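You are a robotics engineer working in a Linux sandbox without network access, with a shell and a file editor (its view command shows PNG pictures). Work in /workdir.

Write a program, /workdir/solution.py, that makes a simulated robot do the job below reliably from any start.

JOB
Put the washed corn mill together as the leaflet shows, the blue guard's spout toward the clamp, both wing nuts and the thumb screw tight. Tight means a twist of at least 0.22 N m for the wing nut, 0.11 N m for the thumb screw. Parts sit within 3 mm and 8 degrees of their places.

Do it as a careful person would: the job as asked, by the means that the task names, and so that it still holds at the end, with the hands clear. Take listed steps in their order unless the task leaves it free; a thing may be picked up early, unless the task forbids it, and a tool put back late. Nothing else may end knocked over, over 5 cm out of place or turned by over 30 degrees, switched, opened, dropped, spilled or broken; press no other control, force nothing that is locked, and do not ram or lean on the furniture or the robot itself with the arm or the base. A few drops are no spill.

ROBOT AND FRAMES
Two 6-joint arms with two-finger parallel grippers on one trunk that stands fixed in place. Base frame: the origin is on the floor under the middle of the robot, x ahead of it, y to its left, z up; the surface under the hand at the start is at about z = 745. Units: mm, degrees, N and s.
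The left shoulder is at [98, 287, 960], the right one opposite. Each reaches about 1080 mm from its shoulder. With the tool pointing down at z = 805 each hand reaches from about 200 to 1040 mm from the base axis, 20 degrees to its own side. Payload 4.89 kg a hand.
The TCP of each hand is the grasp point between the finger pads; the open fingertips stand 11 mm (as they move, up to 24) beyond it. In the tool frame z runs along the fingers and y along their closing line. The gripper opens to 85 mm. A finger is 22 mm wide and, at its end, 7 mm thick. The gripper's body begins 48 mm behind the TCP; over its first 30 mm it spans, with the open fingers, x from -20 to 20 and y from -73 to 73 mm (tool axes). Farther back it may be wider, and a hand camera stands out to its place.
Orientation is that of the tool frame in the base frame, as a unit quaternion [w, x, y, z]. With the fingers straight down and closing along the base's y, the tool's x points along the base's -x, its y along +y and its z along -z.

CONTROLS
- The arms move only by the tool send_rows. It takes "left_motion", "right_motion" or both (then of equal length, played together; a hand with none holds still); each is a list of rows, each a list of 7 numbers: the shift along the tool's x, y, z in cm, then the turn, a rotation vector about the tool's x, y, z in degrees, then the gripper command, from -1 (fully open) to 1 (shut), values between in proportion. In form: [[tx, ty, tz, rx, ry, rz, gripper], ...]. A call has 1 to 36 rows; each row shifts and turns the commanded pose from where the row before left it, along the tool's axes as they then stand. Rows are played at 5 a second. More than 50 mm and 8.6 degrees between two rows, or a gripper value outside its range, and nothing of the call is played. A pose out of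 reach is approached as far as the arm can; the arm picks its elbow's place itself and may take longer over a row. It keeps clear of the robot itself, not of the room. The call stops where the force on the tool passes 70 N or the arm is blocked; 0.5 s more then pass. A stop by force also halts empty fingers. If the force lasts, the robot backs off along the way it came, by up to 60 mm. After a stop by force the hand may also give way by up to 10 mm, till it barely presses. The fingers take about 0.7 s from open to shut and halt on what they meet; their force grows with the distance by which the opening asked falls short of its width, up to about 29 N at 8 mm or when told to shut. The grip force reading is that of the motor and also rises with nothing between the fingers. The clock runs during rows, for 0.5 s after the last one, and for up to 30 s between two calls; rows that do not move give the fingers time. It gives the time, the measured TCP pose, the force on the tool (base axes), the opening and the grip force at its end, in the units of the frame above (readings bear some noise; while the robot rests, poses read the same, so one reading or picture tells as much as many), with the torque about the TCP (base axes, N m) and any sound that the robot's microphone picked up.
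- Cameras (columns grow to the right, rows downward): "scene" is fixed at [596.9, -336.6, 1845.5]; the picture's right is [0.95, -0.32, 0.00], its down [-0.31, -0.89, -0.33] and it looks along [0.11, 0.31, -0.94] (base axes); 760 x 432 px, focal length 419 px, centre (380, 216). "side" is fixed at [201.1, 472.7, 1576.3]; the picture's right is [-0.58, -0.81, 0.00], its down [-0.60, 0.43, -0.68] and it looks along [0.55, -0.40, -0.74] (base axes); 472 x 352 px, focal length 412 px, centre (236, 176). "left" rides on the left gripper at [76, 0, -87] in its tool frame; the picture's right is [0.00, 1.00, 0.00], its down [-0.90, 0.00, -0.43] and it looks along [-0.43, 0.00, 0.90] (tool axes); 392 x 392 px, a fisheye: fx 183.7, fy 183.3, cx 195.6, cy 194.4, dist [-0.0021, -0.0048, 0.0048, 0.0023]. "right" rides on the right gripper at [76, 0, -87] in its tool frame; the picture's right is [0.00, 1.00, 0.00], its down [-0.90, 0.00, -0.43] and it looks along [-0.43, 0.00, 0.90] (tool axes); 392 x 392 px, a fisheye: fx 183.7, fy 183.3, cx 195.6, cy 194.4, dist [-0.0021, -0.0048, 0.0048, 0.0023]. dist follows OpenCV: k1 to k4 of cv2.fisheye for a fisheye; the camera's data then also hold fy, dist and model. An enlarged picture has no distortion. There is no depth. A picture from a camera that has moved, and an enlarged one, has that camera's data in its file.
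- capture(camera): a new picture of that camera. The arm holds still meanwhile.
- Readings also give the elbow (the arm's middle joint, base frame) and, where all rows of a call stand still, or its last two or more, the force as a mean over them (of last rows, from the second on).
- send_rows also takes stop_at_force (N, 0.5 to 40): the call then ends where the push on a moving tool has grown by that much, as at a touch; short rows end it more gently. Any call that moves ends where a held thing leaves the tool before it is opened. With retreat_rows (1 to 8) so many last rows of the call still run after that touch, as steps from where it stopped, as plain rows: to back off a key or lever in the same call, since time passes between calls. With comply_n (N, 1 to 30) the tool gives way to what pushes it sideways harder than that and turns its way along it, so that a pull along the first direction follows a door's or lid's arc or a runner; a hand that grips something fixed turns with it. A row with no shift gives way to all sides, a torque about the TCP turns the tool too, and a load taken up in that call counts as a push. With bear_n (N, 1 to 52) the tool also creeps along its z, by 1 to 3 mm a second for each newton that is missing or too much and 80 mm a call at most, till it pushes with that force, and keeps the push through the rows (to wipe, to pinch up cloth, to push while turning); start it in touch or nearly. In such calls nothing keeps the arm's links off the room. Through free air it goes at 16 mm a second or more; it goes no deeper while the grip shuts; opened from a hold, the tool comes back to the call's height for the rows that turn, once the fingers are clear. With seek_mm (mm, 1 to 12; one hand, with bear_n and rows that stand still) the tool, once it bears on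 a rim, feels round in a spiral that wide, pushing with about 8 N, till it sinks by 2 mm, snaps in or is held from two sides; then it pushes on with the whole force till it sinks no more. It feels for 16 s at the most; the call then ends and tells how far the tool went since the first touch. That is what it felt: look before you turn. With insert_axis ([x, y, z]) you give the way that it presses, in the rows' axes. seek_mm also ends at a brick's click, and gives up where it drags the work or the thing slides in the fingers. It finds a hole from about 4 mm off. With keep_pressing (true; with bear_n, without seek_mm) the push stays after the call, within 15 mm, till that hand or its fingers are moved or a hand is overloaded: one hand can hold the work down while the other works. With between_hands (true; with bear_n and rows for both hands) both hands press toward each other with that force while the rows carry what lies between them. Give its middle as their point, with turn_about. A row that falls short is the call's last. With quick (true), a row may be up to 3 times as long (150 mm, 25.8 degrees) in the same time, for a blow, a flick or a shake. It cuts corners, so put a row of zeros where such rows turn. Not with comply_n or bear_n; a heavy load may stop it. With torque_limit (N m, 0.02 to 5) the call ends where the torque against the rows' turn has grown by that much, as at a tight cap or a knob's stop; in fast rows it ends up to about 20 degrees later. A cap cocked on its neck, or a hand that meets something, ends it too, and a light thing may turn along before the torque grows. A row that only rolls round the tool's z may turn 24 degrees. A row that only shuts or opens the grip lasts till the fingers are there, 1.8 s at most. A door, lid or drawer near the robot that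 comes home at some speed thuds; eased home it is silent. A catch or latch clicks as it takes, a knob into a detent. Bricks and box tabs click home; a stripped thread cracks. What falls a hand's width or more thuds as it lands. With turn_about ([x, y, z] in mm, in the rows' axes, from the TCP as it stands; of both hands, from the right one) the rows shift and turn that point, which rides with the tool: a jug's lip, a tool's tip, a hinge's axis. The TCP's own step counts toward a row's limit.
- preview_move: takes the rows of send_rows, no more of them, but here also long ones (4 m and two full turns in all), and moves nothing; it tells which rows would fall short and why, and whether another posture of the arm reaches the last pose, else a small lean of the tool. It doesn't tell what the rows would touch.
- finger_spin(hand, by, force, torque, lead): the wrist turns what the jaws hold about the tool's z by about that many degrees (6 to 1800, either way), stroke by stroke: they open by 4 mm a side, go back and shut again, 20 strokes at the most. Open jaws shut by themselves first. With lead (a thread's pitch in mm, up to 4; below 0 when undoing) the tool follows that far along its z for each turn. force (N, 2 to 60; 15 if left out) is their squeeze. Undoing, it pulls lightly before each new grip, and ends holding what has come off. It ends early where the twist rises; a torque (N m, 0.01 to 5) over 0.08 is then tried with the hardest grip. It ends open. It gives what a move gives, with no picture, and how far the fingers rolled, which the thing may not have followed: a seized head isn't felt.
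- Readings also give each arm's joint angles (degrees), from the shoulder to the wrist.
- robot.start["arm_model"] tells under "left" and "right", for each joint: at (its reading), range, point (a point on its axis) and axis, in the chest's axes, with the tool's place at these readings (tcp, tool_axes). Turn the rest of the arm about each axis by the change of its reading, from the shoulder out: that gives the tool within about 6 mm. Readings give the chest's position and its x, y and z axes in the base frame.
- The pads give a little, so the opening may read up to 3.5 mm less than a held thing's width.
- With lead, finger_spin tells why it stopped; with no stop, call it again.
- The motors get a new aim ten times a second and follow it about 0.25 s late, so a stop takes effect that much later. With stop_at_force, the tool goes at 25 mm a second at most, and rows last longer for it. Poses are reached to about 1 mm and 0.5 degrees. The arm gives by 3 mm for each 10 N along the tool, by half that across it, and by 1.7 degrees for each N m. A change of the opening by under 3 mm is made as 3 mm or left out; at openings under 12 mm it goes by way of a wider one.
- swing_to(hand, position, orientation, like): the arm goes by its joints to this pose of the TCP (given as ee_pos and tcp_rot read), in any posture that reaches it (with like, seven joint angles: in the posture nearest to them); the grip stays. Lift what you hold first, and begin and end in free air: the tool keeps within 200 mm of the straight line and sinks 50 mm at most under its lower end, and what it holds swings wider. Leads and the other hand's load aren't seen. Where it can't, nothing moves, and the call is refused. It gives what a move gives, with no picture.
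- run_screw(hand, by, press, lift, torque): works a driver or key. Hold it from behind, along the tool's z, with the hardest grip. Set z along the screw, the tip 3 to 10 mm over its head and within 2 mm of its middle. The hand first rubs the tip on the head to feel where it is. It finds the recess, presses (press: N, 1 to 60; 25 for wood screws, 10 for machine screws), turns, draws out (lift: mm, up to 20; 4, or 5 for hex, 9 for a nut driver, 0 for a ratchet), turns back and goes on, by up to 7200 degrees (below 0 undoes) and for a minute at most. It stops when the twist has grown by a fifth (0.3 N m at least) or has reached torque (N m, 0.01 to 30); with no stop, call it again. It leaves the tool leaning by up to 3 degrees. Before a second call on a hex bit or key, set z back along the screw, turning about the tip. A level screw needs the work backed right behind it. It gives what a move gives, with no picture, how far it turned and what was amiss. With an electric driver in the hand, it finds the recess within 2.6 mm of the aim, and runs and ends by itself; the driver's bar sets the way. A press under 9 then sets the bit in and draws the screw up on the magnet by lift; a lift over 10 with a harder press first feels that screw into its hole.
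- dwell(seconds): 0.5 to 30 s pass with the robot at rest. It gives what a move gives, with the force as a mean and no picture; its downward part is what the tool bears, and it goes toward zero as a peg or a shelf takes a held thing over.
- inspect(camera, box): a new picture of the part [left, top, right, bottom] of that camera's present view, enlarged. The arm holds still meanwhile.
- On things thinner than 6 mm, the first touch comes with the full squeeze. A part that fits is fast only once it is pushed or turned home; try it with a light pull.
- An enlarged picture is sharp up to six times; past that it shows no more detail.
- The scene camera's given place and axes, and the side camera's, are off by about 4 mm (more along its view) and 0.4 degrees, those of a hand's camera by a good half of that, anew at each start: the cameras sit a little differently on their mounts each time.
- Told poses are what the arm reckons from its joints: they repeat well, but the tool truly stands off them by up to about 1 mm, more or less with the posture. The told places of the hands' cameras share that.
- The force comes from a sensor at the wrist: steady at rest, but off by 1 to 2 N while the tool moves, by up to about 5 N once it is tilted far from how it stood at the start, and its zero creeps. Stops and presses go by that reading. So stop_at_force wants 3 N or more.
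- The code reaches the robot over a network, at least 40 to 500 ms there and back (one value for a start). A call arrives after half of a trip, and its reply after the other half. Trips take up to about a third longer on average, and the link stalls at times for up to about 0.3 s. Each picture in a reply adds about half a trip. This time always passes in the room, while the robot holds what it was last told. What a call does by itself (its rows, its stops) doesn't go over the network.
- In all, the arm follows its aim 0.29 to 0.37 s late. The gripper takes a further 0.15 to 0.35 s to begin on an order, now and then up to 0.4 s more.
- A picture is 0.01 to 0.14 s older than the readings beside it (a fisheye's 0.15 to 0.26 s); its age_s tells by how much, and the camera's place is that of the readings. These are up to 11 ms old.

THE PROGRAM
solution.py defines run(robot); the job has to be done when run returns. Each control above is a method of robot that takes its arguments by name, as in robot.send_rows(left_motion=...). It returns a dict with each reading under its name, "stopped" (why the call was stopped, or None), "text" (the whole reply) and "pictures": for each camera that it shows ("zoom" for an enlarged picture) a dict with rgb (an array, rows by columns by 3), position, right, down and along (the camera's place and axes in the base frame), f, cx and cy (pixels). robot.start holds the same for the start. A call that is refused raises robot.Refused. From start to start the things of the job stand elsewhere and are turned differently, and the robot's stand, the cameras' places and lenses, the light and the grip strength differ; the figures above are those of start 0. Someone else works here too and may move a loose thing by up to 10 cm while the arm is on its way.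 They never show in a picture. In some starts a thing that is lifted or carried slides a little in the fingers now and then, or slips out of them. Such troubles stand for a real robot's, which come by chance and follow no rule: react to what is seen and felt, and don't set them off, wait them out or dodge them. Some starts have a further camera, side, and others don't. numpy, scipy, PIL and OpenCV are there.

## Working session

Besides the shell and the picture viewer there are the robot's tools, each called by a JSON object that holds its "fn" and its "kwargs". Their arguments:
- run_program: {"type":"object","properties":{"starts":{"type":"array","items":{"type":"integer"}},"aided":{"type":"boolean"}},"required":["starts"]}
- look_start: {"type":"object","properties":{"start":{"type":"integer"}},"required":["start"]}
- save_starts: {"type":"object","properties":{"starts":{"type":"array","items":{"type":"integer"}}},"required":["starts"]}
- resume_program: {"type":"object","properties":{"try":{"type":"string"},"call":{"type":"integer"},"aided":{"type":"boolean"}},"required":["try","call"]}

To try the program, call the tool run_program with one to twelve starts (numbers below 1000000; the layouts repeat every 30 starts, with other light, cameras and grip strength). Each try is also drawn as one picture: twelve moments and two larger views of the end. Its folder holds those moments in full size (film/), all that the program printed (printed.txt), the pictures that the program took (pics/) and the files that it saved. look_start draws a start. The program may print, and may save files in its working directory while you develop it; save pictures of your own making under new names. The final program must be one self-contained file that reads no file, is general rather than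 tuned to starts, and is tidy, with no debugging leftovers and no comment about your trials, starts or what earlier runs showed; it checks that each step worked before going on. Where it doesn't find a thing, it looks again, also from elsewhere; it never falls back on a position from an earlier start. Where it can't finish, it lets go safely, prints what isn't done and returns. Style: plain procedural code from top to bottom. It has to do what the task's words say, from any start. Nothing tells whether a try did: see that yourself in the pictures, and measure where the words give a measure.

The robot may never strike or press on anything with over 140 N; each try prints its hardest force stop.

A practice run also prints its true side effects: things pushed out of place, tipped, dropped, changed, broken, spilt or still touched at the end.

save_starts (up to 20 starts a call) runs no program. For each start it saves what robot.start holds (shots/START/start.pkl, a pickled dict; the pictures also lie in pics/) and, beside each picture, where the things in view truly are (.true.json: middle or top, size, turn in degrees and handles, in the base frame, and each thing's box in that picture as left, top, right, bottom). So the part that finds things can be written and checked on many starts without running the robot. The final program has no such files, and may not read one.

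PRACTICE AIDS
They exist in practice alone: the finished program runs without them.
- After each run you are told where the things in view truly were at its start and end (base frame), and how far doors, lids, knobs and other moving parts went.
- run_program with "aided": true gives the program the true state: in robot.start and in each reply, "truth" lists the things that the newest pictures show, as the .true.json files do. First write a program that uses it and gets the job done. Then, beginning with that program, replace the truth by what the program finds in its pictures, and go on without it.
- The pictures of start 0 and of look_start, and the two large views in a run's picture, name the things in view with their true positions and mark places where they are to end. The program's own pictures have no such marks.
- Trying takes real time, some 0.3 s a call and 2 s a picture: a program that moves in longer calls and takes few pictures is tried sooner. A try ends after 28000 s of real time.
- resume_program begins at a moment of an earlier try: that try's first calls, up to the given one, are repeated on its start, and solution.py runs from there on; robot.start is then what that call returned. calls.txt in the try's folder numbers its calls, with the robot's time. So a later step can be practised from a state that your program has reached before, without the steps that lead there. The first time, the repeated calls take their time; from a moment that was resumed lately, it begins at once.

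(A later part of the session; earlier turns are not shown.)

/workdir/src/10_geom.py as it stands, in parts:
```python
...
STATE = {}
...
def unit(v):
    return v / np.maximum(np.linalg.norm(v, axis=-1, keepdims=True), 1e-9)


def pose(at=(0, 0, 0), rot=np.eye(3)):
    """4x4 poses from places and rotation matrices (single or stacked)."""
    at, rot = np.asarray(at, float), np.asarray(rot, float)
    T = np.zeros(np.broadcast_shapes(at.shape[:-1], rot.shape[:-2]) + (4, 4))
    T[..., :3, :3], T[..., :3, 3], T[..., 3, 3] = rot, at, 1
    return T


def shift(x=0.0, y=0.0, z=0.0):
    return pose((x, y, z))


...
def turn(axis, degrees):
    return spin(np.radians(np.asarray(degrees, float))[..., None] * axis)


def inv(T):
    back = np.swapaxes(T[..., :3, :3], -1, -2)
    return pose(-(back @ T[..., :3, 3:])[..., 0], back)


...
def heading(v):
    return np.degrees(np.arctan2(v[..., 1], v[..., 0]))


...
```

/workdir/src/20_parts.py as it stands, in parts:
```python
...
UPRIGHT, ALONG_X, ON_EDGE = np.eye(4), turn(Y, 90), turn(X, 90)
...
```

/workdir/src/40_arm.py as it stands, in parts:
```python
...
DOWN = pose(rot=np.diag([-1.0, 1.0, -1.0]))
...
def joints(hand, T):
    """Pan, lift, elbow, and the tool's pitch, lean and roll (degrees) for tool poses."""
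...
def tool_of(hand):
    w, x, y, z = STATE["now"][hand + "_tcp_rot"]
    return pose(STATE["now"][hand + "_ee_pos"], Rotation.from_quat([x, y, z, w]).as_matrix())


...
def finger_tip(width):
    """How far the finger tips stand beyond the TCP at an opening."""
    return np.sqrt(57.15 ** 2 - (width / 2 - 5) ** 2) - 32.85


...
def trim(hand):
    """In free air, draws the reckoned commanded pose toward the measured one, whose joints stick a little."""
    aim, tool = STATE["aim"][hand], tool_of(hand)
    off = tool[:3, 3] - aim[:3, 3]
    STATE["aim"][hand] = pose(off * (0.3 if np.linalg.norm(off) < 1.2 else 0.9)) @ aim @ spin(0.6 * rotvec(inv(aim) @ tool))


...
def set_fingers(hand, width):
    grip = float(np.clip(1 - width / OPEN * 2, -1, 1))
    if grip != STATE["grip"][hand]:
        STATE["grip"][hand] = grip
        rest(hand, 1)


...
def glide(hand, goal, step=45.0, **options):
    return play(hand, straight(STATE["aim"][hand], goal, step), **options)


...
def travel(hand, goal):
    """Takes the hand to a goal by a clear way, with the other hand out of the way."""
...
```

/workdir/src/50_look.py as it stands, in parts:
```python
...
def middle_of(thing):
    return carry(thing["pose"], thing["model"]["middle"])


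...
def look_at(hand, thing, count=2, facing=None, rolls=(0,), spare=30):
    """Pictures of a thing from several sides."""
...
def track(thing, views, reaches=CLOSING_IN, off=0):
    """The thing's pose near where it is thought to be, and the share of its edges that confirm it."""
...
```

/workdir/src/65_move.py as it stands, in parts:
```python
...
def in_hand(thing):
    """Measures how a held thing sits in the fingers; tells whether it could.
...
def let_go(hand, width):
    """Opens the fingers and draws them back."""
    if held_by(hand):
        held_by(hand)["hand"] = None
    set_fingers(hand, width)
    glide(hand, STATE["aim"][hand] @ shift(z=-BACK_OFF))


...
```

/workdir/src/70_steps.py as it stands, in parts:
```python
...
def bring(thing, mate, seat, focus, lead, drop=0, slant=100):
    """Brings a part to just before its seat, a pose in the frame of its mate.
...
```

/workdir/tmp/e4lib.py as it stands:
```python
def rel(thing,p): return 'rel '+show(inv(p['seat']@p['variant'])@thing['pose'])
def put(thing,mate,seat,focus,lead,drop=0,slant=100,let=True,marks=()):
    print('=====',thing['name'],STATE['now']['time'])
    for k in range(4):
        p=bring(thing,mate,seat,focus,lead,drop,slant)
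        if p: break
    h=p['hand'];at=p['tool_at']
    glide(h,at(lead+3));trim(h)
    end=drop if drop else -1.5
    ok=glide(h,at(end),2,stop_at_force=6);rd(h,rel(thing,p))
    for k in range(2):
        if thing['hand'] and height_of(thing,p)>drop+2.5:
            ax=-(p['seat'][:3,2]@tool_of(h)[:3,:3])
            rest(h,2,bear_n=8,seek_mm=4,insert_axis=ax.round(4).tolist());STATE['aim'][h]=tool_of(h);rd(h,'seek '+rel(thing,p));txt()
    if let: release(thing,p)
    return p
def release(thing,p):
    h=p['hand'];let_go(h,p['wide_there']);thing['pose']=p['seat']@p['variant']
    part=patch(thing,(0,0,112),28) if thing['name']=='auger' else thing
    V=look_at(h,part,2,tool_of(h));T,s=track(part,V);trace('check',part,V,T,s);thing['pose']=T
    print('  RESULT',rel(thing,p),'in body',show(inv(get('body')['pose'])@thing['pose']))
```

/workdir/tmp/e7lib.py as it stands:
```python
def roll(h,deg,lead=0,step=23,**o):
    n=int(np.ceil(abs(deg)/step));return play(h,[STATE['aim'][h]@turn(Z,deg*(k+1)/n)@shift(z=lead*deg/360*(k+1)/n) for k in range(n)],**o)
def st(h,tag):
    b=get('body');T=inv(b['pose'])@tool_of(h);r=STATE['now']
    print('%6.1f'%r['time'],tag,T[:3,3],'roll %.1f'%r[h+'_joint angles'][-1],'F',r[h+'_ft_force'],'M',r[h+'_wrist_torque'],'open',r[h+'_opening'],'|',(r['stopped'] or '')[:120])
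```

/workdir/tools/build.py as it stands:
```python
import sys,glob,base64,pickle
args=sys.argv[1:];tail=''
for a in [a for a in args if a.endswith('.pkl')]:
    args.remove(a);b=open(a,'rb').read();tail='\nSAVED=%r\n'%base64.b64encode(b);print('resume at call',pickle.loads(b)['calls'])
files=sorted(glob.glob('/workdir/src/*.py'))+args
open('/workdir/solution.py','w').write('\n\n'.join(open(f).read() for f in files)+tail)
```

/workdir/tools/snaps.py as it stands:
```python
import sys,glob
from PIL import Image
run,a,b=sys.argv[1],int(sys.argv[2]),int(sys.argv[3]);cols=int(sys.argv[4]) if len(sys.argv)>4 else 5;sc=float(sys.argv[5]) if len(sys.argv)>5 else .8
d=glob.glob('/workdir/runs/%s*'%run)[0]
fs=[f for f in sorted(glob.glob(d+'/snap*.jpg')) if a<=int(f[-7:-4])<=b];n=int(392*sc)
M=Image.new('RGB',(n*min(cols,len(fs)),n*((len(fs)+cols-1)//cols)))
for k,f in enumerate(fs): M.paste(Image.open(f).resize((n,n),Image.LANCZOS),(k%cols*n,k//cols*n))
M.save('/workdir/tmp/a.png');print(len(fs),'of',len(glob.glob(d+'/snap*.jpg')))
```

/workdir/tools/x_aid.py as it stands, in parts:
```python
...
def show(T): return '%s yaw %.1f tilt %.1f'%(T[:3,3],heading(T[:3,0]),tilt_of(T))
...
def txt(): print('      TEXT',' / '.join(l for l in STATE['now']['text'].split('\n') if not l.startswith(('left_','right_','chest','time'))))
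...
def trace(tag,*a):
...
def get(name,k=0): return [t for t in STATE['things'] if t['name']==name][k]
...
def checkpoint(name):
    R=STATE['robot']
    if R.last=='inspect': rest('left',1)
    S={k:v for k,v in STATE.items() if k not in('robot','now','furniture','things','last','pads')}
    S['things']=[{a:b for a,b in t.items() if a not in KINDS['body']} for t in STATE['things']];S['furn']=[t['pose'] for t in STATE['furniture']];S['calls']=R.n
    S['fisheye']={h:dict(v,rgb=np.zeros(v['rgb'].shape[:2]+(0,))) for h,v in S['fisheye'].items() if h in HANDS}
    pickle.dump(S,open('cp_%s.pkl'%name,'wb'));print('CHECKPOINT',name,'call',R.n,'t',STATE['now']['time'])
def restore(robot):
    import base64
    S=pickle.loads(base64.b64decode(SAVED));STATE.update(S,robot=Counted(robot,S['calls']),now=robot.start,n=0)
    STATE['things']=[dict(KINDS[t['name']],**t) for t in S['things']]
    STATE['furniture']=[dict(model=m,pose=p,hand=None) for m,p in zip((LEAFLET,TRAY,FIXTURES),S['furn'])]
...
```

{"fn": "resume_program", "kwargs": {"try": "027_start9", "call": 567, "aided": true}}

```text
start 9: the program ran to its end; ended at 1090 s after 30 calls; force stops 0; side effects: mill screw on the floor; picture: runs/028_start9/film.png
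truly, at the start (base frame, mm): mill body middle [836.0, -21.0, 826.0], turned -1.0 degrees; auger middle [827.0, -159.0, 769.0], turned 107.0 degrees; ring burr middle [902.0, 385.0, 758.0], turned -49.0 degrees; hub burr middle [884.0, 271.0, 763.0], turned -89.0 degrees; meal guard middle [896.0, 177.0, 765.0], turned -179.0 degrees; thrust ring middle [1017.0, -357.0, 757.0], turned 140.0 degrees; mill spring middle [963.0, -390.0, 761.0], turned -28.0 degrees; thrust cup middle [1067.0, -337.0, 760.0], turned 158.0 degrees; mill yoke middle [1048.0, 377.0, 779.0], turned -13.0 degrees; spacer sleeve middle [828.0, 398.0, 769.0], turned -30.0 degrees; fibre washer middle [804.0, 240.0, 766.0], turned -89.0 degrees; spacer sleeve middle [831.0, 340.0, 769.0], turned 156.0 degrees; fibre washer middle [805.0, 180.0, 766.0], turned -89.0 degrees; mill hopper middle [837.0, -269.0, 796.0], turned 91.0 degrees; wing nut middle [961.0, 348.0, 764.0], turned -89.0 degrees; wing nut middle [940.0, 244.0, 764.0], turned 76.0 degrees
truly, at the end (base frame, mm): mill body middle [843.0, -36.0, 826.0], turned 150.0 degrees; hub burr middle [801.0, -12.0, 857.0], turned -116.0 degrees; meal guard middle [810.0, -17.0, 850.0], turned 150.0 degrees; thrust ring middle [801.0, -12.0, 870.0], turned 140.0 degrees; mill spring middle [800.0, -13.0, 880.0], turned -8.0 degrees; thrust cup middle [801.0, -13.0, 893.0], turned 172.0 degrees; mill yoke middle [801.0, -13.0, 894.0], turned -30.0 degrees; spacer sleeve middle [840.0, 55.0, 854.0], turned -68.0 degrees; fibre washer middle [763.0, -80.0, 881.0], turned 50.0 degrees; spacer sleeve middle [762.0, -80.0, 854.0], turned 132.0 degrees; fibre washer middle [840.0, 55.0, 881.0], turned -104.0 degrees; mill hopper middle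 [837.0, -269.0, 796.0], turned 91.0 degrees; wing nut middle [762.0, -80.0, 893.0], turned 125.0 degrees; wing nut middle [940.0, 244.0, 764.0], turned 76.0 degrees; thumb screw middle [549.0, 87.0, 8.0], turned 87.0 degrees; red board middle [919.0, -28.0, 770.0], turned -89.0 degrees
1051.2 locate  thumb screw [ 847.5  -367.8   769.03] yaw -14.2 tilt 103.6 moved [0.28 0.97 2.36] [0.8 2.4 0.6] share 0.56 2
1051.2 plan    thumb screw right pick [ 835.4  -416.4   777.12] yaw 74.0 tilt 121.4 place [782.1  -19.37 966.08] yaw -164.0 tilt 135.0 wide 53 53 cost 7.9
1057.3 before  thumb screw [ 846.68 -369.47  769.03] yaw -14.2 tilt 103.6 moved [-0.82 -1.67  0.  ] [0. 0. 0.] share 0.60 1
   1063.4 shut off [-1.64  0.28  0.43] want 31.2 [834.7, -418.6, 775.5] F [-0.3, 3.1, 4.3] M [-0.1, 0.08, -0.04] open 32.0 | 
1063.4 held    [-0.21 -0.09 -0.  ] [-8.82 -0.08 -8.78] shown [-1.89  0.08  3.62] [4.37 1.65 4.09] 0.70
1065.5 slid    [ 0.07 -0.07 -0.01] [3.92 0.18 3.95] 0.76 False
1072.9 target  yoke [802.36 -12.73 868.82] yaw 150.2 tilt 0.0 moved [1.36 1.21 0.  ] [ 0.   0.  -0.8] share 0.56 1
1072.9 slid    [-0.16  0.31  0.62] [7.04 0.19 6.4 ] 0.71 False
1075.2 rel [-0.22  0.18  3.97] yaw 0.3 tilt 0.1 [ 11.68  12.97 216.42] roll 1.4 F [-1.5, 1.0, -0.6] M [-0.03, -0.19, -0.11] open 32.0 | 
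CHECKPOINT screw1 call 586 t 1075.2
1078.9 rel [-0.44  0.2   1.67] yaw 0.3 tilt 0.1 [ 11.49  13.1  214.12] roll 1.4 F [-1.8, 1.4, 0.6] M [-0.07, -0.22, -0.15] open 32.0 | 
      TEXT right joints allow a turn about the tool's z of: [170.0, -170.0]
1078.9 slid    [-0.59  0.16  0.78] [ 7.41 -1.19  6.74] 0.70 False
1078.9 rel [-0.44  0.2   1.67] yaw 0.3 tilt 0.1 [ 11.49  13.1  214.12] roll 1.4 F [-1.8, 1.4, 0.6] M [-0.07, -0.22, -0.15] open 32.0 | 
CHECKPOINT screw2 call 590 t 1080.5
1088.2 check   thumb screw [799.56 -14.1  921.79] yaw 129.3 tilt 0.0 moved [-2.88 -0.93  0.8 ] [ 0.1 -0.1  8.8] share 0.12 2
in body [  1.01   2.   167.41] yaw -21.6 tilt 0.0
CHECKPOINT screw3 call 597 t 1090.2
```

```bash
cd /workdir && ./py tools/snaps.py 028_start9 1 10 5 1
```

```text
10 of 10
```

View /workdir/tmp/a.png

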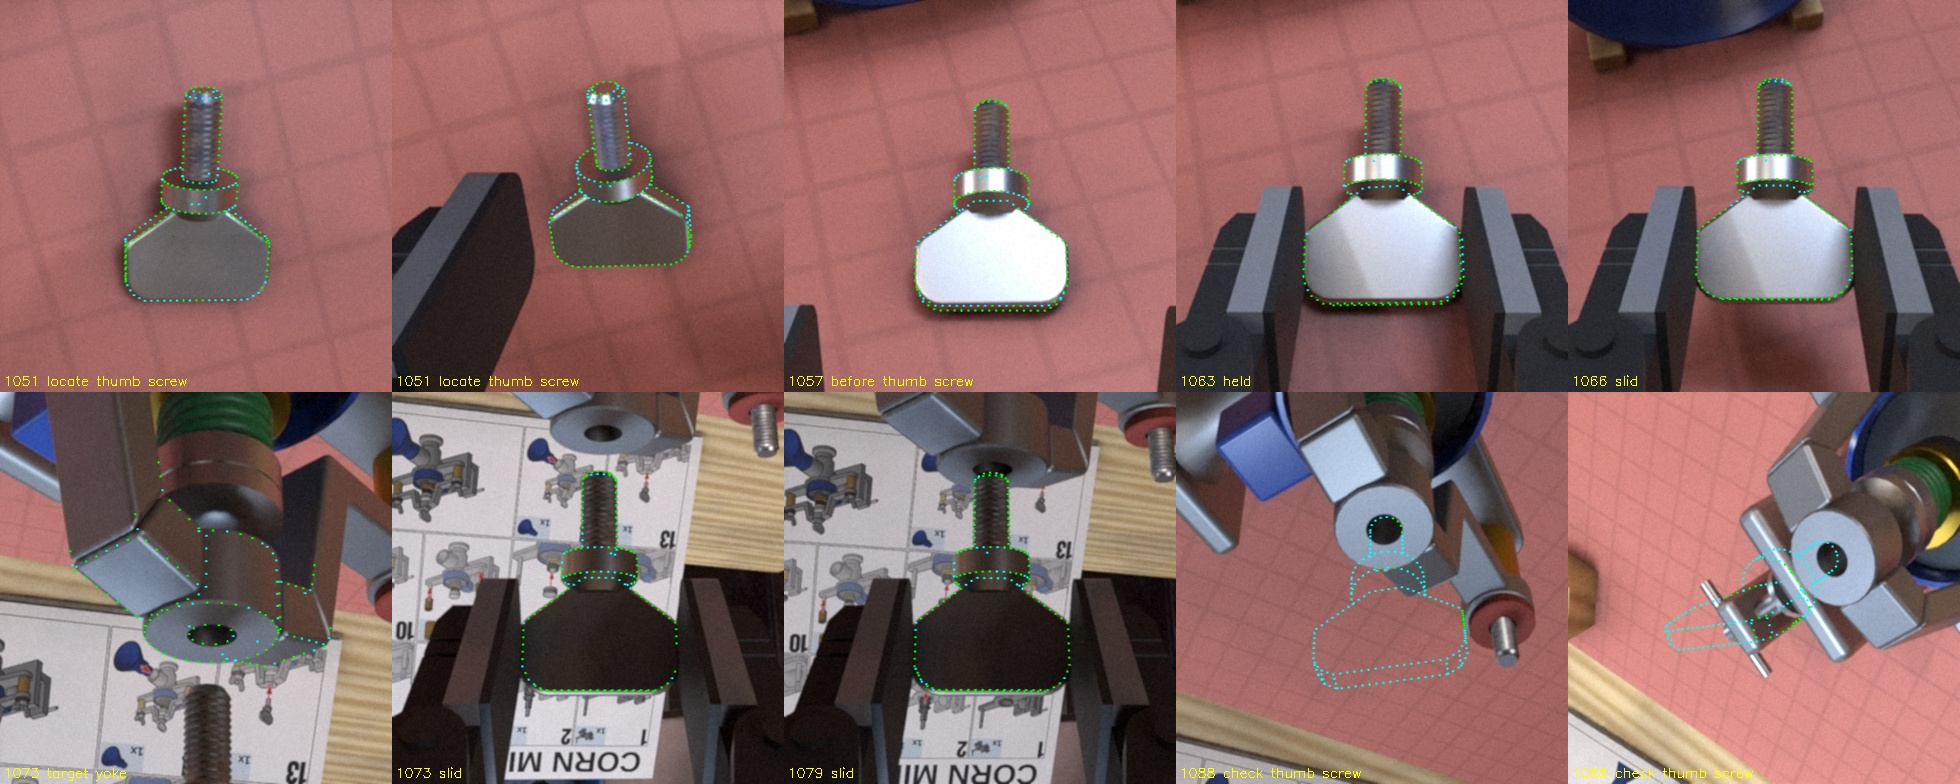

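```bash
cd /workdir && cat > tmp/e7.py <<'EOF'
def run(robot):
    restore(robot);STATE['loud']=1
    b=get('body');s=get('thumb screw');y=get('yoke');h='right'
    A=STATE['aim'][h];eye=(A@STATE['lens'][h])[:3,3];d=unit((eye-middle_of(y))*[1,1,0])
    for o in (1.5,3,4.5,6):
        glide(h,pose(o*d)@A)
        glide(h,pose(o*d-20*Z)@A,1,stop_at_force=3);st(h,'probe %.1f z %.1f'%(o,tool_of(h)[2,3]-A[2,3]+4))
        if tool_of(h)[2,3]-A[2,3]+4<-2: break
        glide(h,shift(z=4)@STATE['aim'][h])
    in_hand(s)
    checkpoint('screw2')
    glide(h,shift(z=-3)@STATE['aim'][h],1,stop_at_force=5);st(h,'more z %.1f'%(tool_of(h)[2,3]-A[2,3]+4))
    let_go(h,53)
    s['pose']=y['pose']@shift(z=50.5+(inv(y['pose'])@s['pose'])[2,3]-50.5)@turn(Z,heading((inv(y['pose'])@s['pose'])[:3,0]))
    V=look_at(h,s,2);T,sh=track(s,V,off=2);trace('check',s,V,T,sh);s['pose']=T
    print('in body',show(inv(b['pose'])@T))
    checkpoint('screw3')
EOF
./py tools/build.py tools/x_aid.py tmp/e4lib.py tmp/e7lib.py tmp/e7.py runs/028_start9/cp_screw1.pkl
```

```text
resume at call 586
```

{"fn": "resume_program", "kwargs": {"try": "028_start9", "call": 586, "aided": true}}

```text
start 9: the program ran to its end; ended at 1107 s after 21 calls; force stops 0; side effects: none; picture: runs/029_start9/film.png
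truly, at the start (base frame, mm): mill body middle [836.0, -21.0, 826.0], turned -1.0 degrees; auger middle [827.0, -159.0, 769.0], turned 107.0 degrees; ring burr middle [902.0, 385.0, 758.0], turned -49.0 degrees; hub burr middle [884.0, 271.0, 763.0], turned -89.0 degrees; meal guard middle [896.0, 177.0, 765.0], turned -179.0 degrees; thrust ring middle [1017.0, -357.0, 757.0], turned 140.0 degrees; mill spring middle [963.0, -390.0, 761.0], turned -28.0 degrees; thrust cup middle [1067.0, -337.0, 760.0], turned 158.0 degrees; mill yoke middle [1048.0, 377.0, 779.0], turned -13.0 degrees; spacer sleeve middle [828.0, 398.0, 769.0], turned -30.0 degrees; fibre washer middle [804.0, 240.0, 766.0], turned -89.0 degrees; spacer sleeve middle [831.0, 340.0, 769.0], turned 156.0 degrees; fibre washer middle [805.0, 180.0, 766.0], turned -89.0 degrees; mill hopper middle [837.0, -269.0, 796.0], turned 91.0 degrees; wing nut middle [961.0, 348.0, 764.0], turned -89.0 degrees; wing nut middle [940.0, 244.0, 764.0], turned 76.0 degrees
truly, at the end (base frame, mm): mill body middle [843.0, -36.0, 826.0], turned 150.0 degrees; hub burr middle [801.0, -12.0, 857.0], turned -116.0 degrees; meal guard middle [810.0, -17.0, 850.0], turned 150.0 degrees; thrust ring middle [801.0, -12.0, 870.0], turned 140.0 degrees; mill spring middle [800.0, -13.0, 880.0], turned -8.0 degrees; thrust cup middle [801.0, -13.0, 893.0], turned 172.0 degrees; mill yoke middle [801.0, -13.0, 894.0], turned -30.0 degrees; spacer sleeve middle [840.0, 55.0, 854.0], turned -68.0 degrees; fibre washer middle [763.0, -80.0, 881.0], turned 50.0 degrees; spacer sleeve middle [762.0, -80.0, 854.0], turned 132.0 degrees; fibre washer middle [840.0, 55.0, 881.0], turned -104.0 degrees; mill hopper middle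 [837.0, -269.0, 796.0], turned 91.0 degrees; wing nut middle [762.0, -80.0, 893.0], turned 125.0 degrees; wing nut middle [940.0, 244.0, 764.0], turned 76.0 degrees; thumb screw middle [801.0, -13.0, 932.0], turned 109.0 degrees; red board middle [919.0, -28.0, 770.0], turned -89.0 degrees
1080.0 probe 1.5 z 1.1 [ 13.2   13.94 213.52] roll 1.4 F [-1.8, 1.2, -0.7] M [-0.06, -0.2, -0.14] open 32.0 | 
1086.3 probe 3.0 z 0.0 [ 13.89  14.55 212.42] roll 1.7 F [-1.5, 0.7, -0.2] M [-0.01, -0.14, -0.06] open 32.0 | 
1094.1 probe 4.5 z -9.0 [ 14.08  15.23 203.42] roll 1.9 F [-1.0, 2.7, 0.2] M [-0.05, -0.23, -0.16] open 32.0 | 
1094.1 slid    [0.15 0.4  0.56] [8.03 1.51 7.52] 0.69 True
CHECKPOINT screw2 call 599 t 1095.8
1097.5 more z -9.1 [ 14.17  15.28 203.32] roll 1.9 F [-1.6, 2.0, 3.9] M [-0.05, -0.2, -0.14] open 32.0 | 
1105.5 check   thumb screw [801.02 -13.31 909.36] yaw 108.4 tilt 0.0 moved [ 0.02  0.63 -0.47] [ 0.   0.  -0.6] share 0.67 2
in body [  0.12   0.61 154.98] yaw -42.5 tilt 0.0
CHECKPOINT screw3 call 607 t 1107.3
```

```bash
cd /workdir
cat > tmp/e7.py <<'EOF'
def run(robot):
    restore(robot);STATE['loud']=1
    b=get('body');s=get('thumb screw');y=get('yoke');h='right'
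    Ts=s['pose']@shift(z=37)@turn(Z,[0,180])@DOWN@shift(z=6-finger_tip(4.3))
    Ts[:,:3,:3]=(turn(Z,heading(s['pose'][:3,0])+np.array([0,180]))@DOWN)[:,:3,:3]
    r=joints(h,Ts)[:,5];print(r);T=Ts[np.argmax(r)]
    set_fingers(h,42);travel(h,T@shift(z=-40));glide(h,T,5,stop_at_force=8);st(h,'at')
    for k in range(20):
        set_fingers(h,0)
        ok=roll(h,180,1.25,23 if k<5 else 6,torque_limit=0.13,**(dict(bear_n=3) if k==0 else {}));st(h,'roll %d'%k)
        if k==0: STATE['aim'][h]=tool_of(h)
        if not ok: txt();break
        set_fingers(h,42)
        roll(h,-180)
    checkpoint('screw4')
    for k in range(10):
        roll(h,3,1.25);st(h,'step')
        if abs(STATE['now'][h+'_wrist_torque'][2])>0.25: break
    txt()
    set_fingers(h,42);st(h,'open');glide(h,STATE['aim'][h]@shift(z=-45))
    checkpoint('hopper')
EOF
./py tools/build.py tools/x_aid.py tmp/e4lib.py tmp/e7lib.py tmp/e7.py runs/029_start9/cp_screw3.pkl
```

```text
resume at call 607
```

{"fn": "resume_program", "kwargs": {"try": "029_start9", "call": 607, "aided": true}}

```text
start 9: the program ran to its end; ended at 1261 s after 57 calls; force stops 0; side effects: none; picture: runs/030_start9/film.png
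truly, at the start (base frame, mm): mill body middle [836.0, -21.0, 826.0], turned -1.0 degrees; auger middle [827.0, -159.0, 769.0], turned 107.0 degrees; ring burr middle [902.0, 385.0, 758.0], turned -49.0 degrees; hub burr middle [884.0, 271.0, 763.0], turned -89.0 degrees; meal guard middle [896.0, 177.0, 765.0], turned -179.0 degrees; thrust ring middle [1017.0, -357.0, 757.0], turned 140.0 degrees; mill spring middle [963.0, -390.0, 761.0], turned -28.0 degrees; thrust cup middle [1067.0, -337.0, 760.0], turned 158.0 degrees; mill yoke middle [1048.0, 377.0, 779.0], turned -13.0 degrees; spacer sleeve middle [828.0, 398.0, 769.0], turned -30.0 degrees; fibre washer middle [804.0, 240.0, 766.0], turned -89.0 degrees; spacer sleeve middle [831.0, 340.0, 769.0], turned 156.0 degrees; fibre washer middle [805.0, 180.0, 766.0], turned -89.0 degrees; mill hopper middle [837.0, -269.0, 796.0], turned 91.0 degrees; wing nut middle [961.0, 348.0, 764.0], turned -89.0 degrees; wing nut middle [940.0, 244.0, 764.0], turned 76.0 degrees
truly, at the end (base frame, mm): mill body middle [842.0, -37.0, 826.0], turned 149.0 degrees; hub burr middle [800.0, -13.0, 857.0], turned -117.0 degrees; meal guard middle [809.0, -17.0, 850.0], turned 149.0 degrees; thrust ring middle [800.0, -13.0, 870.0], turned 140.0 degrees; mill spring middle [799.0, -13.0, 880.0], turned -8.0 degrees; thrust cup middle [800.0, -13.0, 893.0], turned 172.0 degrees; mill yoke middle [801.0, -13.0, 894.0], turned -31.0 degrees; spacer sleeve middle [841.0, 55.0, 854.0], turned -69.0 degrees; fibre washer middle [762.0, -80.0, 881.0], turned 49.0 degrees; spacer sleeve middle [761.0, -79.0, 854.0], turned 131.0 degrees; fibre washer middle [840.0, 55.0, 881.0], turned -105.0 degrees; mill hopper middle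 [837.0, -269.0, 796.0], turned 91.0 degrees; wing nut middle [761.0, -79.0, 893.0], turned 124.0 degrees; wing nut middle [940.0, 244.0, 764.0], turned 76.0 degrees; thumb screw middle [801.0, -13.0, 925.0], turned 108.0 degrees; red board middle [919.0, -28.0, 770.0], turned -89.0 degrees
[ 88.8 -91.2]
1115.5 at [  0.8    0.86 209.32] roll -88.7 F [-0.3, -0.8, 0.1] M [0.13, -0.09, 0.03] open 42.0 | 
1120.7 roll 0 [ -0.4    0.53 209.32] roll 90.9 F [1.8, 0.2, 2.9] M [0.01, -0.2, 0.07] open 5.2 | 
1129.4 roll 1 [  0.27   0.56 206.82] roll 90.9 F [-0.4, -0.8, 0.2] M [0.12, -0.06, 0.04] open 5.2 | 
1138.1 roll 2 [ -0.09   0.59 207.02] roll 91.3 F [-0.5, -0.4, 2.5] M [0.06, -0.23, 0.02] open 5.2 | 
1147.2 roll 3 [  0.17   0.74 205.72] roll 91.1 F [-0.6, 0.1, 0.6] M [-0.02, -0.1, 0.04] open 5.2 | 
1156.1 roll 4 [  0.37   0.39 204.72] roll 91.0 F [-0.7, -1.1, 0.3] M [0.15, -0.11, 0.04] open 5.2 | 
1170.0 roll 5 [  0.18   0.52 204.02] roll 91.2 F [-0.2, 2.7, -2.2] M [0.05, -0.1, 0.03] open 4.8 | 
1184.5 roll 6 [  0.92   0.01 204.22] roll 91.3 F [0.7, 2.8, -0.2] M [0.27, -0.07, 0.01] open 5.2 | 
1197.7 roll 7 [  0.11   0.24 204.12] roll 91.3 F [-0.6, 2.9, -0.1] M [0.1, -0.2, 0.03] open 4.8 | 
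1210.7 roll 8 [  0.63   0.53 204.52] roll 91.2 F [-0.1, 2.7, 0.2] M [0.09, -0.17, 0.03] open 5.2 | 
1224.6 roll 9 [  0.42   0.3  204.32] roll 91.3 F [0.6, 2.3, 0.2] M [0.13, -0.07, 0.03] open 4.8 | 
1237.6 roll 10 [  0.15   0.38 204.62] roll 91.2 F [-0.4, 3.4, -0.1] M [-0.1, -0.25, 0.01] open 5.2 | 
   call 656 STOPPED stopped in row 30 (right hand): the torque grew by the amount asked; the commanded pose is now the measured one
1252.1 roll 11 [  0.55   0.26 203.72] roll 78.2 F [-0.4, 0.2, -0.1] M [0.02, -0.08, -0.13] open 5.2 | 
      TEXT right joints allow a turn about the tool's z of: [90.0, -250.0]
CHECKPOINT screw4 call 657 t 1252.1
1253.2 step [  0.55   0.26 203.72] roll 80.9 F [-0.4, -0.1, 0.0] M [0.03, -0.09, 0.17] open 5.2 | 
1254.4 step [  0.52   0.13 203.72] roll 83.7 F [-0.2, -0.5, 0.1] M [0.07, -0.08, 0.18] open 5.2 | 
1255.5 step [  0.52   0.13 203.72] roll 86.7 F [-0.2, -0.9, 0.2] M [0.14, -0.09, 0.21] open 5.2 | 
1256.7 step [  0.52   0.13 203.62] roll 89.6 F [0.4, -0.5, -0.3] M [0.08, 0.01, 0.22] open 5.2 | 
1257.9 step [  0.48  -0.01 203.62] roll 92.3 F [0.4, 0.0, -0.1] M [0.07, -0.06, 0.44] open 5.2 | 
      TEXT right joints allow a turn about the tool's z of: [80.0, -260.0]
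1259.7 open [  0.48  -0.01 203.62] roll 93.2 F [-0.1, -0.4, 0.3] M [0.08, -0.02, 0.01] open 42.0 | 
CHECKPOINT hopper call 664 t 1260.9
```

```bash
cd /workdir
cat > tmp/e7.py <<'EOF'
def run(robot):
    restore(robot);STATE['loud']=1
    b=get('body');s=get('hopper');get('thumb screw')['pose']=b['pose']@shift(z=148)
    p=bring(s,b,shift(32.2,0,55)@ALONG_X,((57,0,55),30),25.6,0);h=p['hand'];at=p['tool_at']
    glide(h,at(29));trim(h);st(h,rel(s,p))
    checkpoint('hopper1')
    glide(h,at(-1),1.5,stop_at_force=3);st(h,rel(s,p));txt()
    for k in range(8):
        glide(h,pose(-1.0*p['seat'][:3,2])@STATE['aim'][h]);st(h,rel(s,p))
    in_hand(s);st(h,rel(s,p))
    checkpoint('hopper2')
    let_go(h,p['wide_there'])
    V=look_at(h,s,2);T,sh=track(s,V,off=2);trace('check',s,V,T,sh);s['pose']=T
    B,sh=track(b,V);trace('check',b,V,B,sh)
    print('in body',show(inv(B)@T),(inv(B)@T)[:3,2])
EOF
./py tools/build.py tools/x_aid.py tmp/e4lib.py tmp/e7lib.py tmp/e7.py runs/030_start9/cp_hopper.pkl
```

```text
resume at call 664
```

{"fn": "resume_program", "kwargs": {"try": "030_start9", "call": 664, "aided": true}}

```text
start 9: the program ran to its end; ended at 1322 s after 36 calls; force stops 0; side effects: none; picture: runs/031_start9/film.png
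truly, at the start (base frame, mm): mill body middle [836.0, -21.0, 826.0], turned -1.0 degrees; auger middle [827.0, -159.0, 769.0], turned 107.0 degrees; ring burr middle [902.0, 385.0, 758.0], turned -49.0 degrees; hub burr middle [884.0, 271.0, 763.0], turned -89.0 degrees; meal guard middle [896.0, 177.0, 765.0], turned -179.0 degrees; thrust ring middle [1017.0, -357.0, 757.0], turned 140.0 degrees; mill spring middle [963.0, -390.0, 761.0], turned -28.0 degrees; thrust cup middle [1067.0, -337.0, 760.0], turned 158.0 degrees; mill yoke middle [1048.0, 377.0, 779.0], turned -13.0 degrees; spacer sleeve middle [828.0, 398.0, 769.0], turned -30.0 degrees; fibre washer middle [804.0, 240.0, 766.0], turned -89.0 degrees; spacer sleeve middle [831.0, 340.0, 769.0], turned 156.0 degrees; fibre washer middle [805.0, 180.0, 766.0], turned -89.0 degrees; mill hopper middle [837.0, -269.0, 796.0], turned 91.0 degrees; wing nut middle [961.0, 348.0, 764.0], turned -89.0 degrees; wing nut middle [940.0, 244.0, 764.0], turned 76.0 degrees
truly, at the end (base frame, mm): mill body middle [846.0, -38.0, 826.0], turned 150.0 degrees; hub burr middle [804.0, -15.0, 857.0], turned -116.0 degrees; meal guard middle [813.0, -19.0, 850.0], turned 150.0 degrees; thrust ring middle [804.0, -15.0, 870.0], turned 140.0 degrees; mill spring middle [803.0, -16.0, 880.0], turned -7.0 degrees; thrust cup middle [804.0, -15.0, 893.0], turned 172.0 degrees; mill yoke middle [805.0, -15.0, 894.0], turned -30.0 degrees; spacer sleeve middle [844.0, 53.0, 854.0], turned -68.0 degrees; fibre washer middle [766.0, -82.0, 881.0], turned 50.0 degrees; spacer sleeve middle [765.0, -82.0, 854.0], turned 132.0 degrees; fibre washer middle [843.0, 53.0, 881.0], turned -104.0 degrees; mill hopper middle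 [734.0, 27.0, 807.0], turned 40.0 degrees; wing nut middle [766.0, -82.0, 893.0], turned 125.0 degrees; wing nut middle [941.0, 244.0, 764.0], turned 76.0 degrees; thumb screw middle [805.0, -15.0, 925.0], turned 109.0 degrees; red board middle [919.0, -28.0, 770.0], turned -89.0 degrees
27 0.  ] [0. 0. 0.] share 0.69 1
   1282.9 shut off [ 0.35  0.07 -0.06] want 35.8 [837.4, -259.4, 807.2] F [-0.5, -0.6, 0.3] M [0.17, -0.11, 0.02] open 37.2 | 
1282.9 held    [0.25 0.3  0.  ] [-4.9   0.02  0.02] shown [ 0.21 -0.25 -0.94] [ 1.2   0.22 -0.03] 0.69
1285.2 slid    [1.31 0.02 0.05] [-1.4  -0.12  0.03] 0.74 False
1292.3 target  body [801.54 -12.67 754.38] yaw 149.6 tilt 0.0 moved [ 0.75  1.26 -0.  ] [ 0.   0.  -1.3] share 0.71 1
1292.3 slid    [ 1.55 -0.2  -0.66] [-2.37 -0.06  0.39] 0.65 True
1294.7 rel [ 0.16  0.45 29.57] yaw 0.0 tilt 0.2 [97.84  0.03 65.32] roll 53.6 F [-0.8, -0.3, -1.2] M [0.09, -0.13, -0.02] open 35.5 | 
CHECKPOINT hopper1 call 682 t 1294.7
1301.5 rel [-0.46  0.    1.83] yaw 0.0 tilt 0.2 [70.08  0.15 65.02] roll 51.5 F [-1.1, 0.0, -0.8] M [0.05, -0.13, -0.03] open 35.5 | 
      TEXT right joints allow a turn about the tool's z of: [120.0, -220.0]
1302.6 rel [-0.49 -0.08  1.76] yaw 0.1 tilt 0.2 [69.99  0.1  65.02] roll 51.5 F [-3.7, 2.2, -0.5] M [0.07, -0.12, -0.06] open 35.5 | 
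1303.7 rel [-0.41 -0.14  1.78] yaw 0.1 tilt 0.2 [69.99  0.1  65.02] roll 51.6 F [-6.6, 2.1, -0.1] M [0.04, -0.05, -0.12] open 35.5 | 
1304.9 rel [-0.49 -0.17  1.78] yaw -0.0 tilt 0.2 [69.99  0.1  65.02] roll 51.6 F [-6.3, 4.5, 0.3] M [0.04, -0.06, -0.13] open 35.5 | 
1306.1 rel [-0.45 -0.12  1.71] yaw 0.1 tilt 0.3 [69.9   0.05 65.12] roll 51.6 F [-9.3, 4.3, 0.3] M [0.07, -0.04, -0.18] open 35.5 | 
1307.3 rel [-0.14 -0.12  1.13] yaw 0.2 tilt 0.4 [69.31  0.3  65.12] roll 51.7 F [-10.9, 3.6, 0.8] M [0.07, -0.01, -0.2] open 35.5 | 
1308.4 rel [-0.2   0.05 -0.55] yaw 0.1 tilt 0.3 [67.65  0.4  65.22] roll 51.5 F [-9.4, 5.2, 0.1] M [0.06, 0.0, -0.18] open 35.5 | 
1309.6 rel [-0.06  0.13 -1.04] yaw 0.3 tilt 0.4 [67.15  0.47 65.32] roll 51.5 F [-10.5, 3.6, 0.7] M [0.04, 0.02, -0.19] open 35.5 | 
1310.8 rel [-0.08  0.22 -2.83] yaw 0.2 tilt 0.4 [65.36  0.61 65.42] roll 51.4 F [-9.5, 4.0, 1.0] M [0.09, 0.03, -0.16] open 35.5 | 
1310.8 slid    [-0.06 -0.14 -0.72] [-2.22 -0.44 -0.11] 0.73 False
1310.8 rel [-0.08  0.22 -2.83] yaw 0.2 tilt 0.4 [65.36  0.61 65.42] roll 51.4 F [-9.5, 4.0, 1.0] M [0.09, 0.03, -0.16] open 35.5 | 
CHECKPOINT hopper2 call 694 t 1312.5
1321.8 check   hopper [774.65   1.65 810.92] yaw -121.2 tilt 94.6 moved [-0.95  0.48 -2.79] [-10.5   0.7  -1.7] share 0.80 2
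1321.8 check   body [804.15 -14.8  754.61] yaw 149.8 tilt 0.0 moved [ 2.27 -2.78  0.23] [ 0.   0.  -1.1] share 0.54 2
in body [33.77  0.62 56.31] yaw 89.0 tilt 94.6 [ 1.   -0.03 -0.08]
```

```bash
cd /workdir && head -5 runs/031_start9/printed.txt | cut -c1-220; grep -n "click\|heard\|sound" -i runs/031_start9/*.txt | head; ./py tools/snaps.py 031_start9 1 10 5 1
```

```text
1272.0 locate  hopper [ 836.88 -221.6   797.14] yaw 0.6 tilt 91.2 moved [ 0.63 -0.02 -0.2 ] [ 0.3 -2.2 -0.1] share 0.66 2
1272.0 plan    hopper right pick [ 837.37 -259.32  807.15] yaw -89.3 tilt 178.8 place [741.44  22.73 820.04] yaw 150.9 tilt 169.8 wide 58 58 cost 3.4
1277.4 before  hopper [ 836.98 -221.33  797.14] yaw 0.6 tilt 91.2 moved [0.09 0.27 0.  ] [0. 0. 0.] share 0.69 1
   1282.9 shut off [ 0.35  0.07 -0.06] want 35.8 [837.4, -259.4, 807.2] F [-0.5, -0.6, 0.3] M [0.17, -0.11, 0.02] open 37.2 | 
1282.9 held    [0.25 0.3  0.  ] [-4.9   0.02  0.02] shown [ 0.21 -0.25 -0.94] [ 1.2   0.22 -0.03] 0.69
10 of 12
```

View /workdir/tmp/a.png

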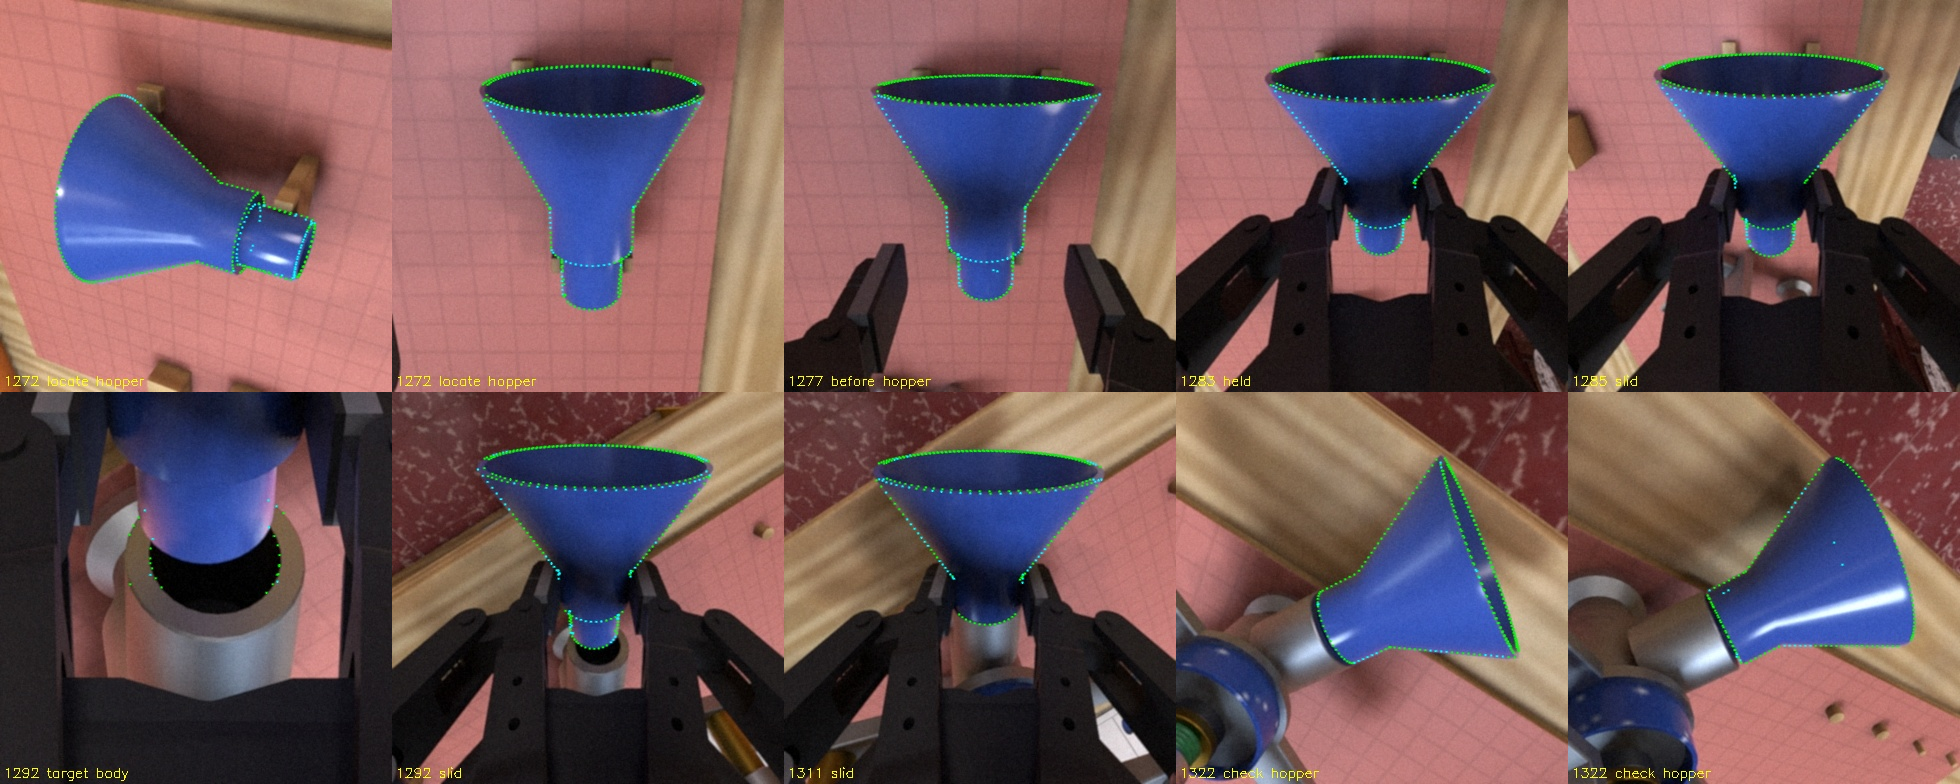

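```bash
cd /workdir && ls pics | head -30; ls runs | head -40; ls runs/001*/pics | head -40
```

```text
002_start0
003_start0
004_start0
005_start16
005_start2
005_start5
006_start16
006_start9
007_start16
008_start16
009_start16
010_start16
011_start16
012_start16
013_start16
014_start6
015_start6
016_start0
016_start1
016_start10
016_start2
016_start3
016_start4
016_start5
016_start7
016_start8
016_start9
017_start11
017_start13
017_start17
017_start19
017_start3
018_start16
019_start16
020_start12
020_start9
021_start9
022_start9
023_start9
024_start9ls: cannot access 'runs/001*/pics': No such file or directory
```

View /workdir/runs/031_start9/film.png

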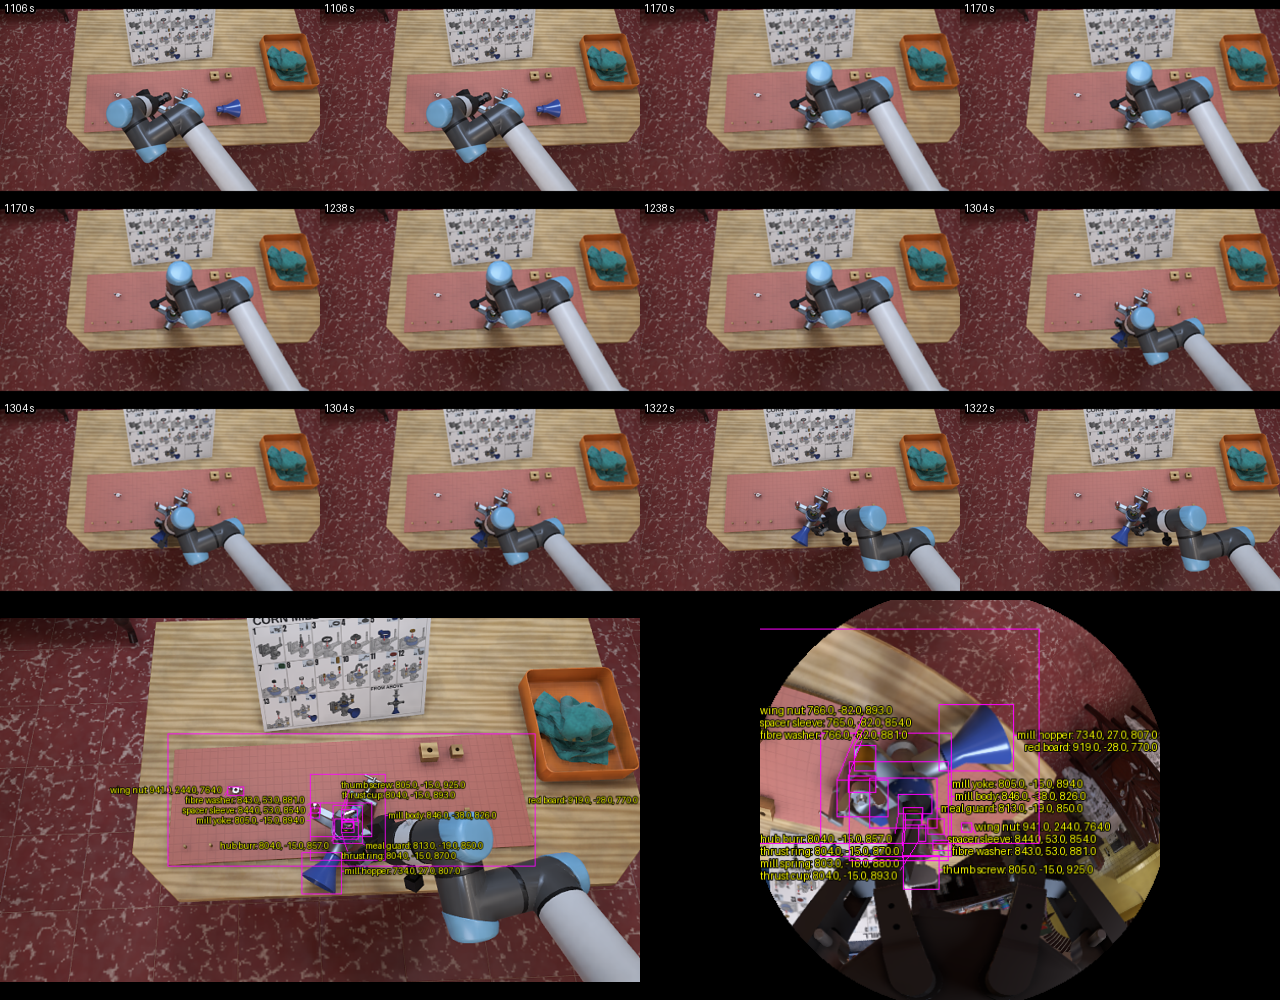

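```bash
cd /workdir && for r in 002 003 004; do echo $r; ls runs/${r}_start0/pics | grep png | tr '\n' ' '; echo; done; cat tools/mont.py
```

```text
002
000_left.png 000_right.png 000_scene.png 000_side.png 001_zoom.png 002_zoom.png 003_zoom.png 004_zoom.png 005_zoom.png 006_zoom.png 007_zoom.png 008_zoom.png 
003
000_left.png 000_right.png 000_scene.png 000_side.png 003_zoom.png 006_zoom.png 008_zoom.png 010_zoom.png 013_zoom.png 015_zoom.png 017_zoom.png 020_zoom.png 022_zoom.png 024_zoom.png 027_zoom.png 029_zoom.png 031_zoom.png 034_zoom.png 035_left.png 
004
000_left.png 000_right.png 000_scene.png 000_side.png 008_zoom.png 013_zoom.png 017_zoom.png 022_zoom.png 027_zoom.png 032_zoom.png 037_zoom.png 042_zoom.png 047_zoom.png 052_zoom.png 057_zoom.png 062_zoom.png 067_zoom.png 072_zoom.png 077_zoom.png 082_zoom.png 087_zoom.png 092_zoom.png 097_zoom.png 102_zoom.png 106_zoom.png 111_zoom.png 115_zoom.png 120_zoom.png 128_zoom.png 133_zoom.png 137_zoom.png 142_zoom.png 147_zoom.png 151_zoom.png 156_zoom.png 160_zoom.png 165_zoom.png 170_zoom.png 175_zoom.png 179_zoom.png 180_zoom.png 181_zoom.png 182_zoom.png 183_zoom.png 184_zoom.png 
import sys
from PIL import Image, ImageDraw
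def mont(files, out, cols=2, scale=1.0, label=True):
    ims=[Image.open(f).convert('RGB') for f in files]
    ims=[im.resize((int(im.width*scale),int(im.height*scale)),Image.LANCZOS) for im in ims]
    w=max(i.width for i in ims); h=max(i.height for i in ims)
    rows=(len(ims)+cols-1)//cols
    M=Image.new('RGB',(w*cols,h*rows))
    for k,im in enumerate(ims):
        if label:
            d=ImageDraw.Draw(im); t='/'.join(files[k].split('/')[-3:]).replace('pics/','').replace('.png',''); d.rectangle([0,0,6*len(t)+4,12],fill=(0,0,0)); d.text((2,0),t,fill=(255,255,0))
        M.paste(im,((k%cols)*w,(k//cols)*h))
    M.save(out)
if __name__=='__main__':
    mont(sys.argv[4:],sys.argv[1],int(sys.argv[2]),float(sys.argv[3]))
```

```bash
cd /workdir && ./py tools/mont.py tmp/a.png 5 0.7 runs/003_start0/pics/*zoom.png
```

```text
(no output)
```

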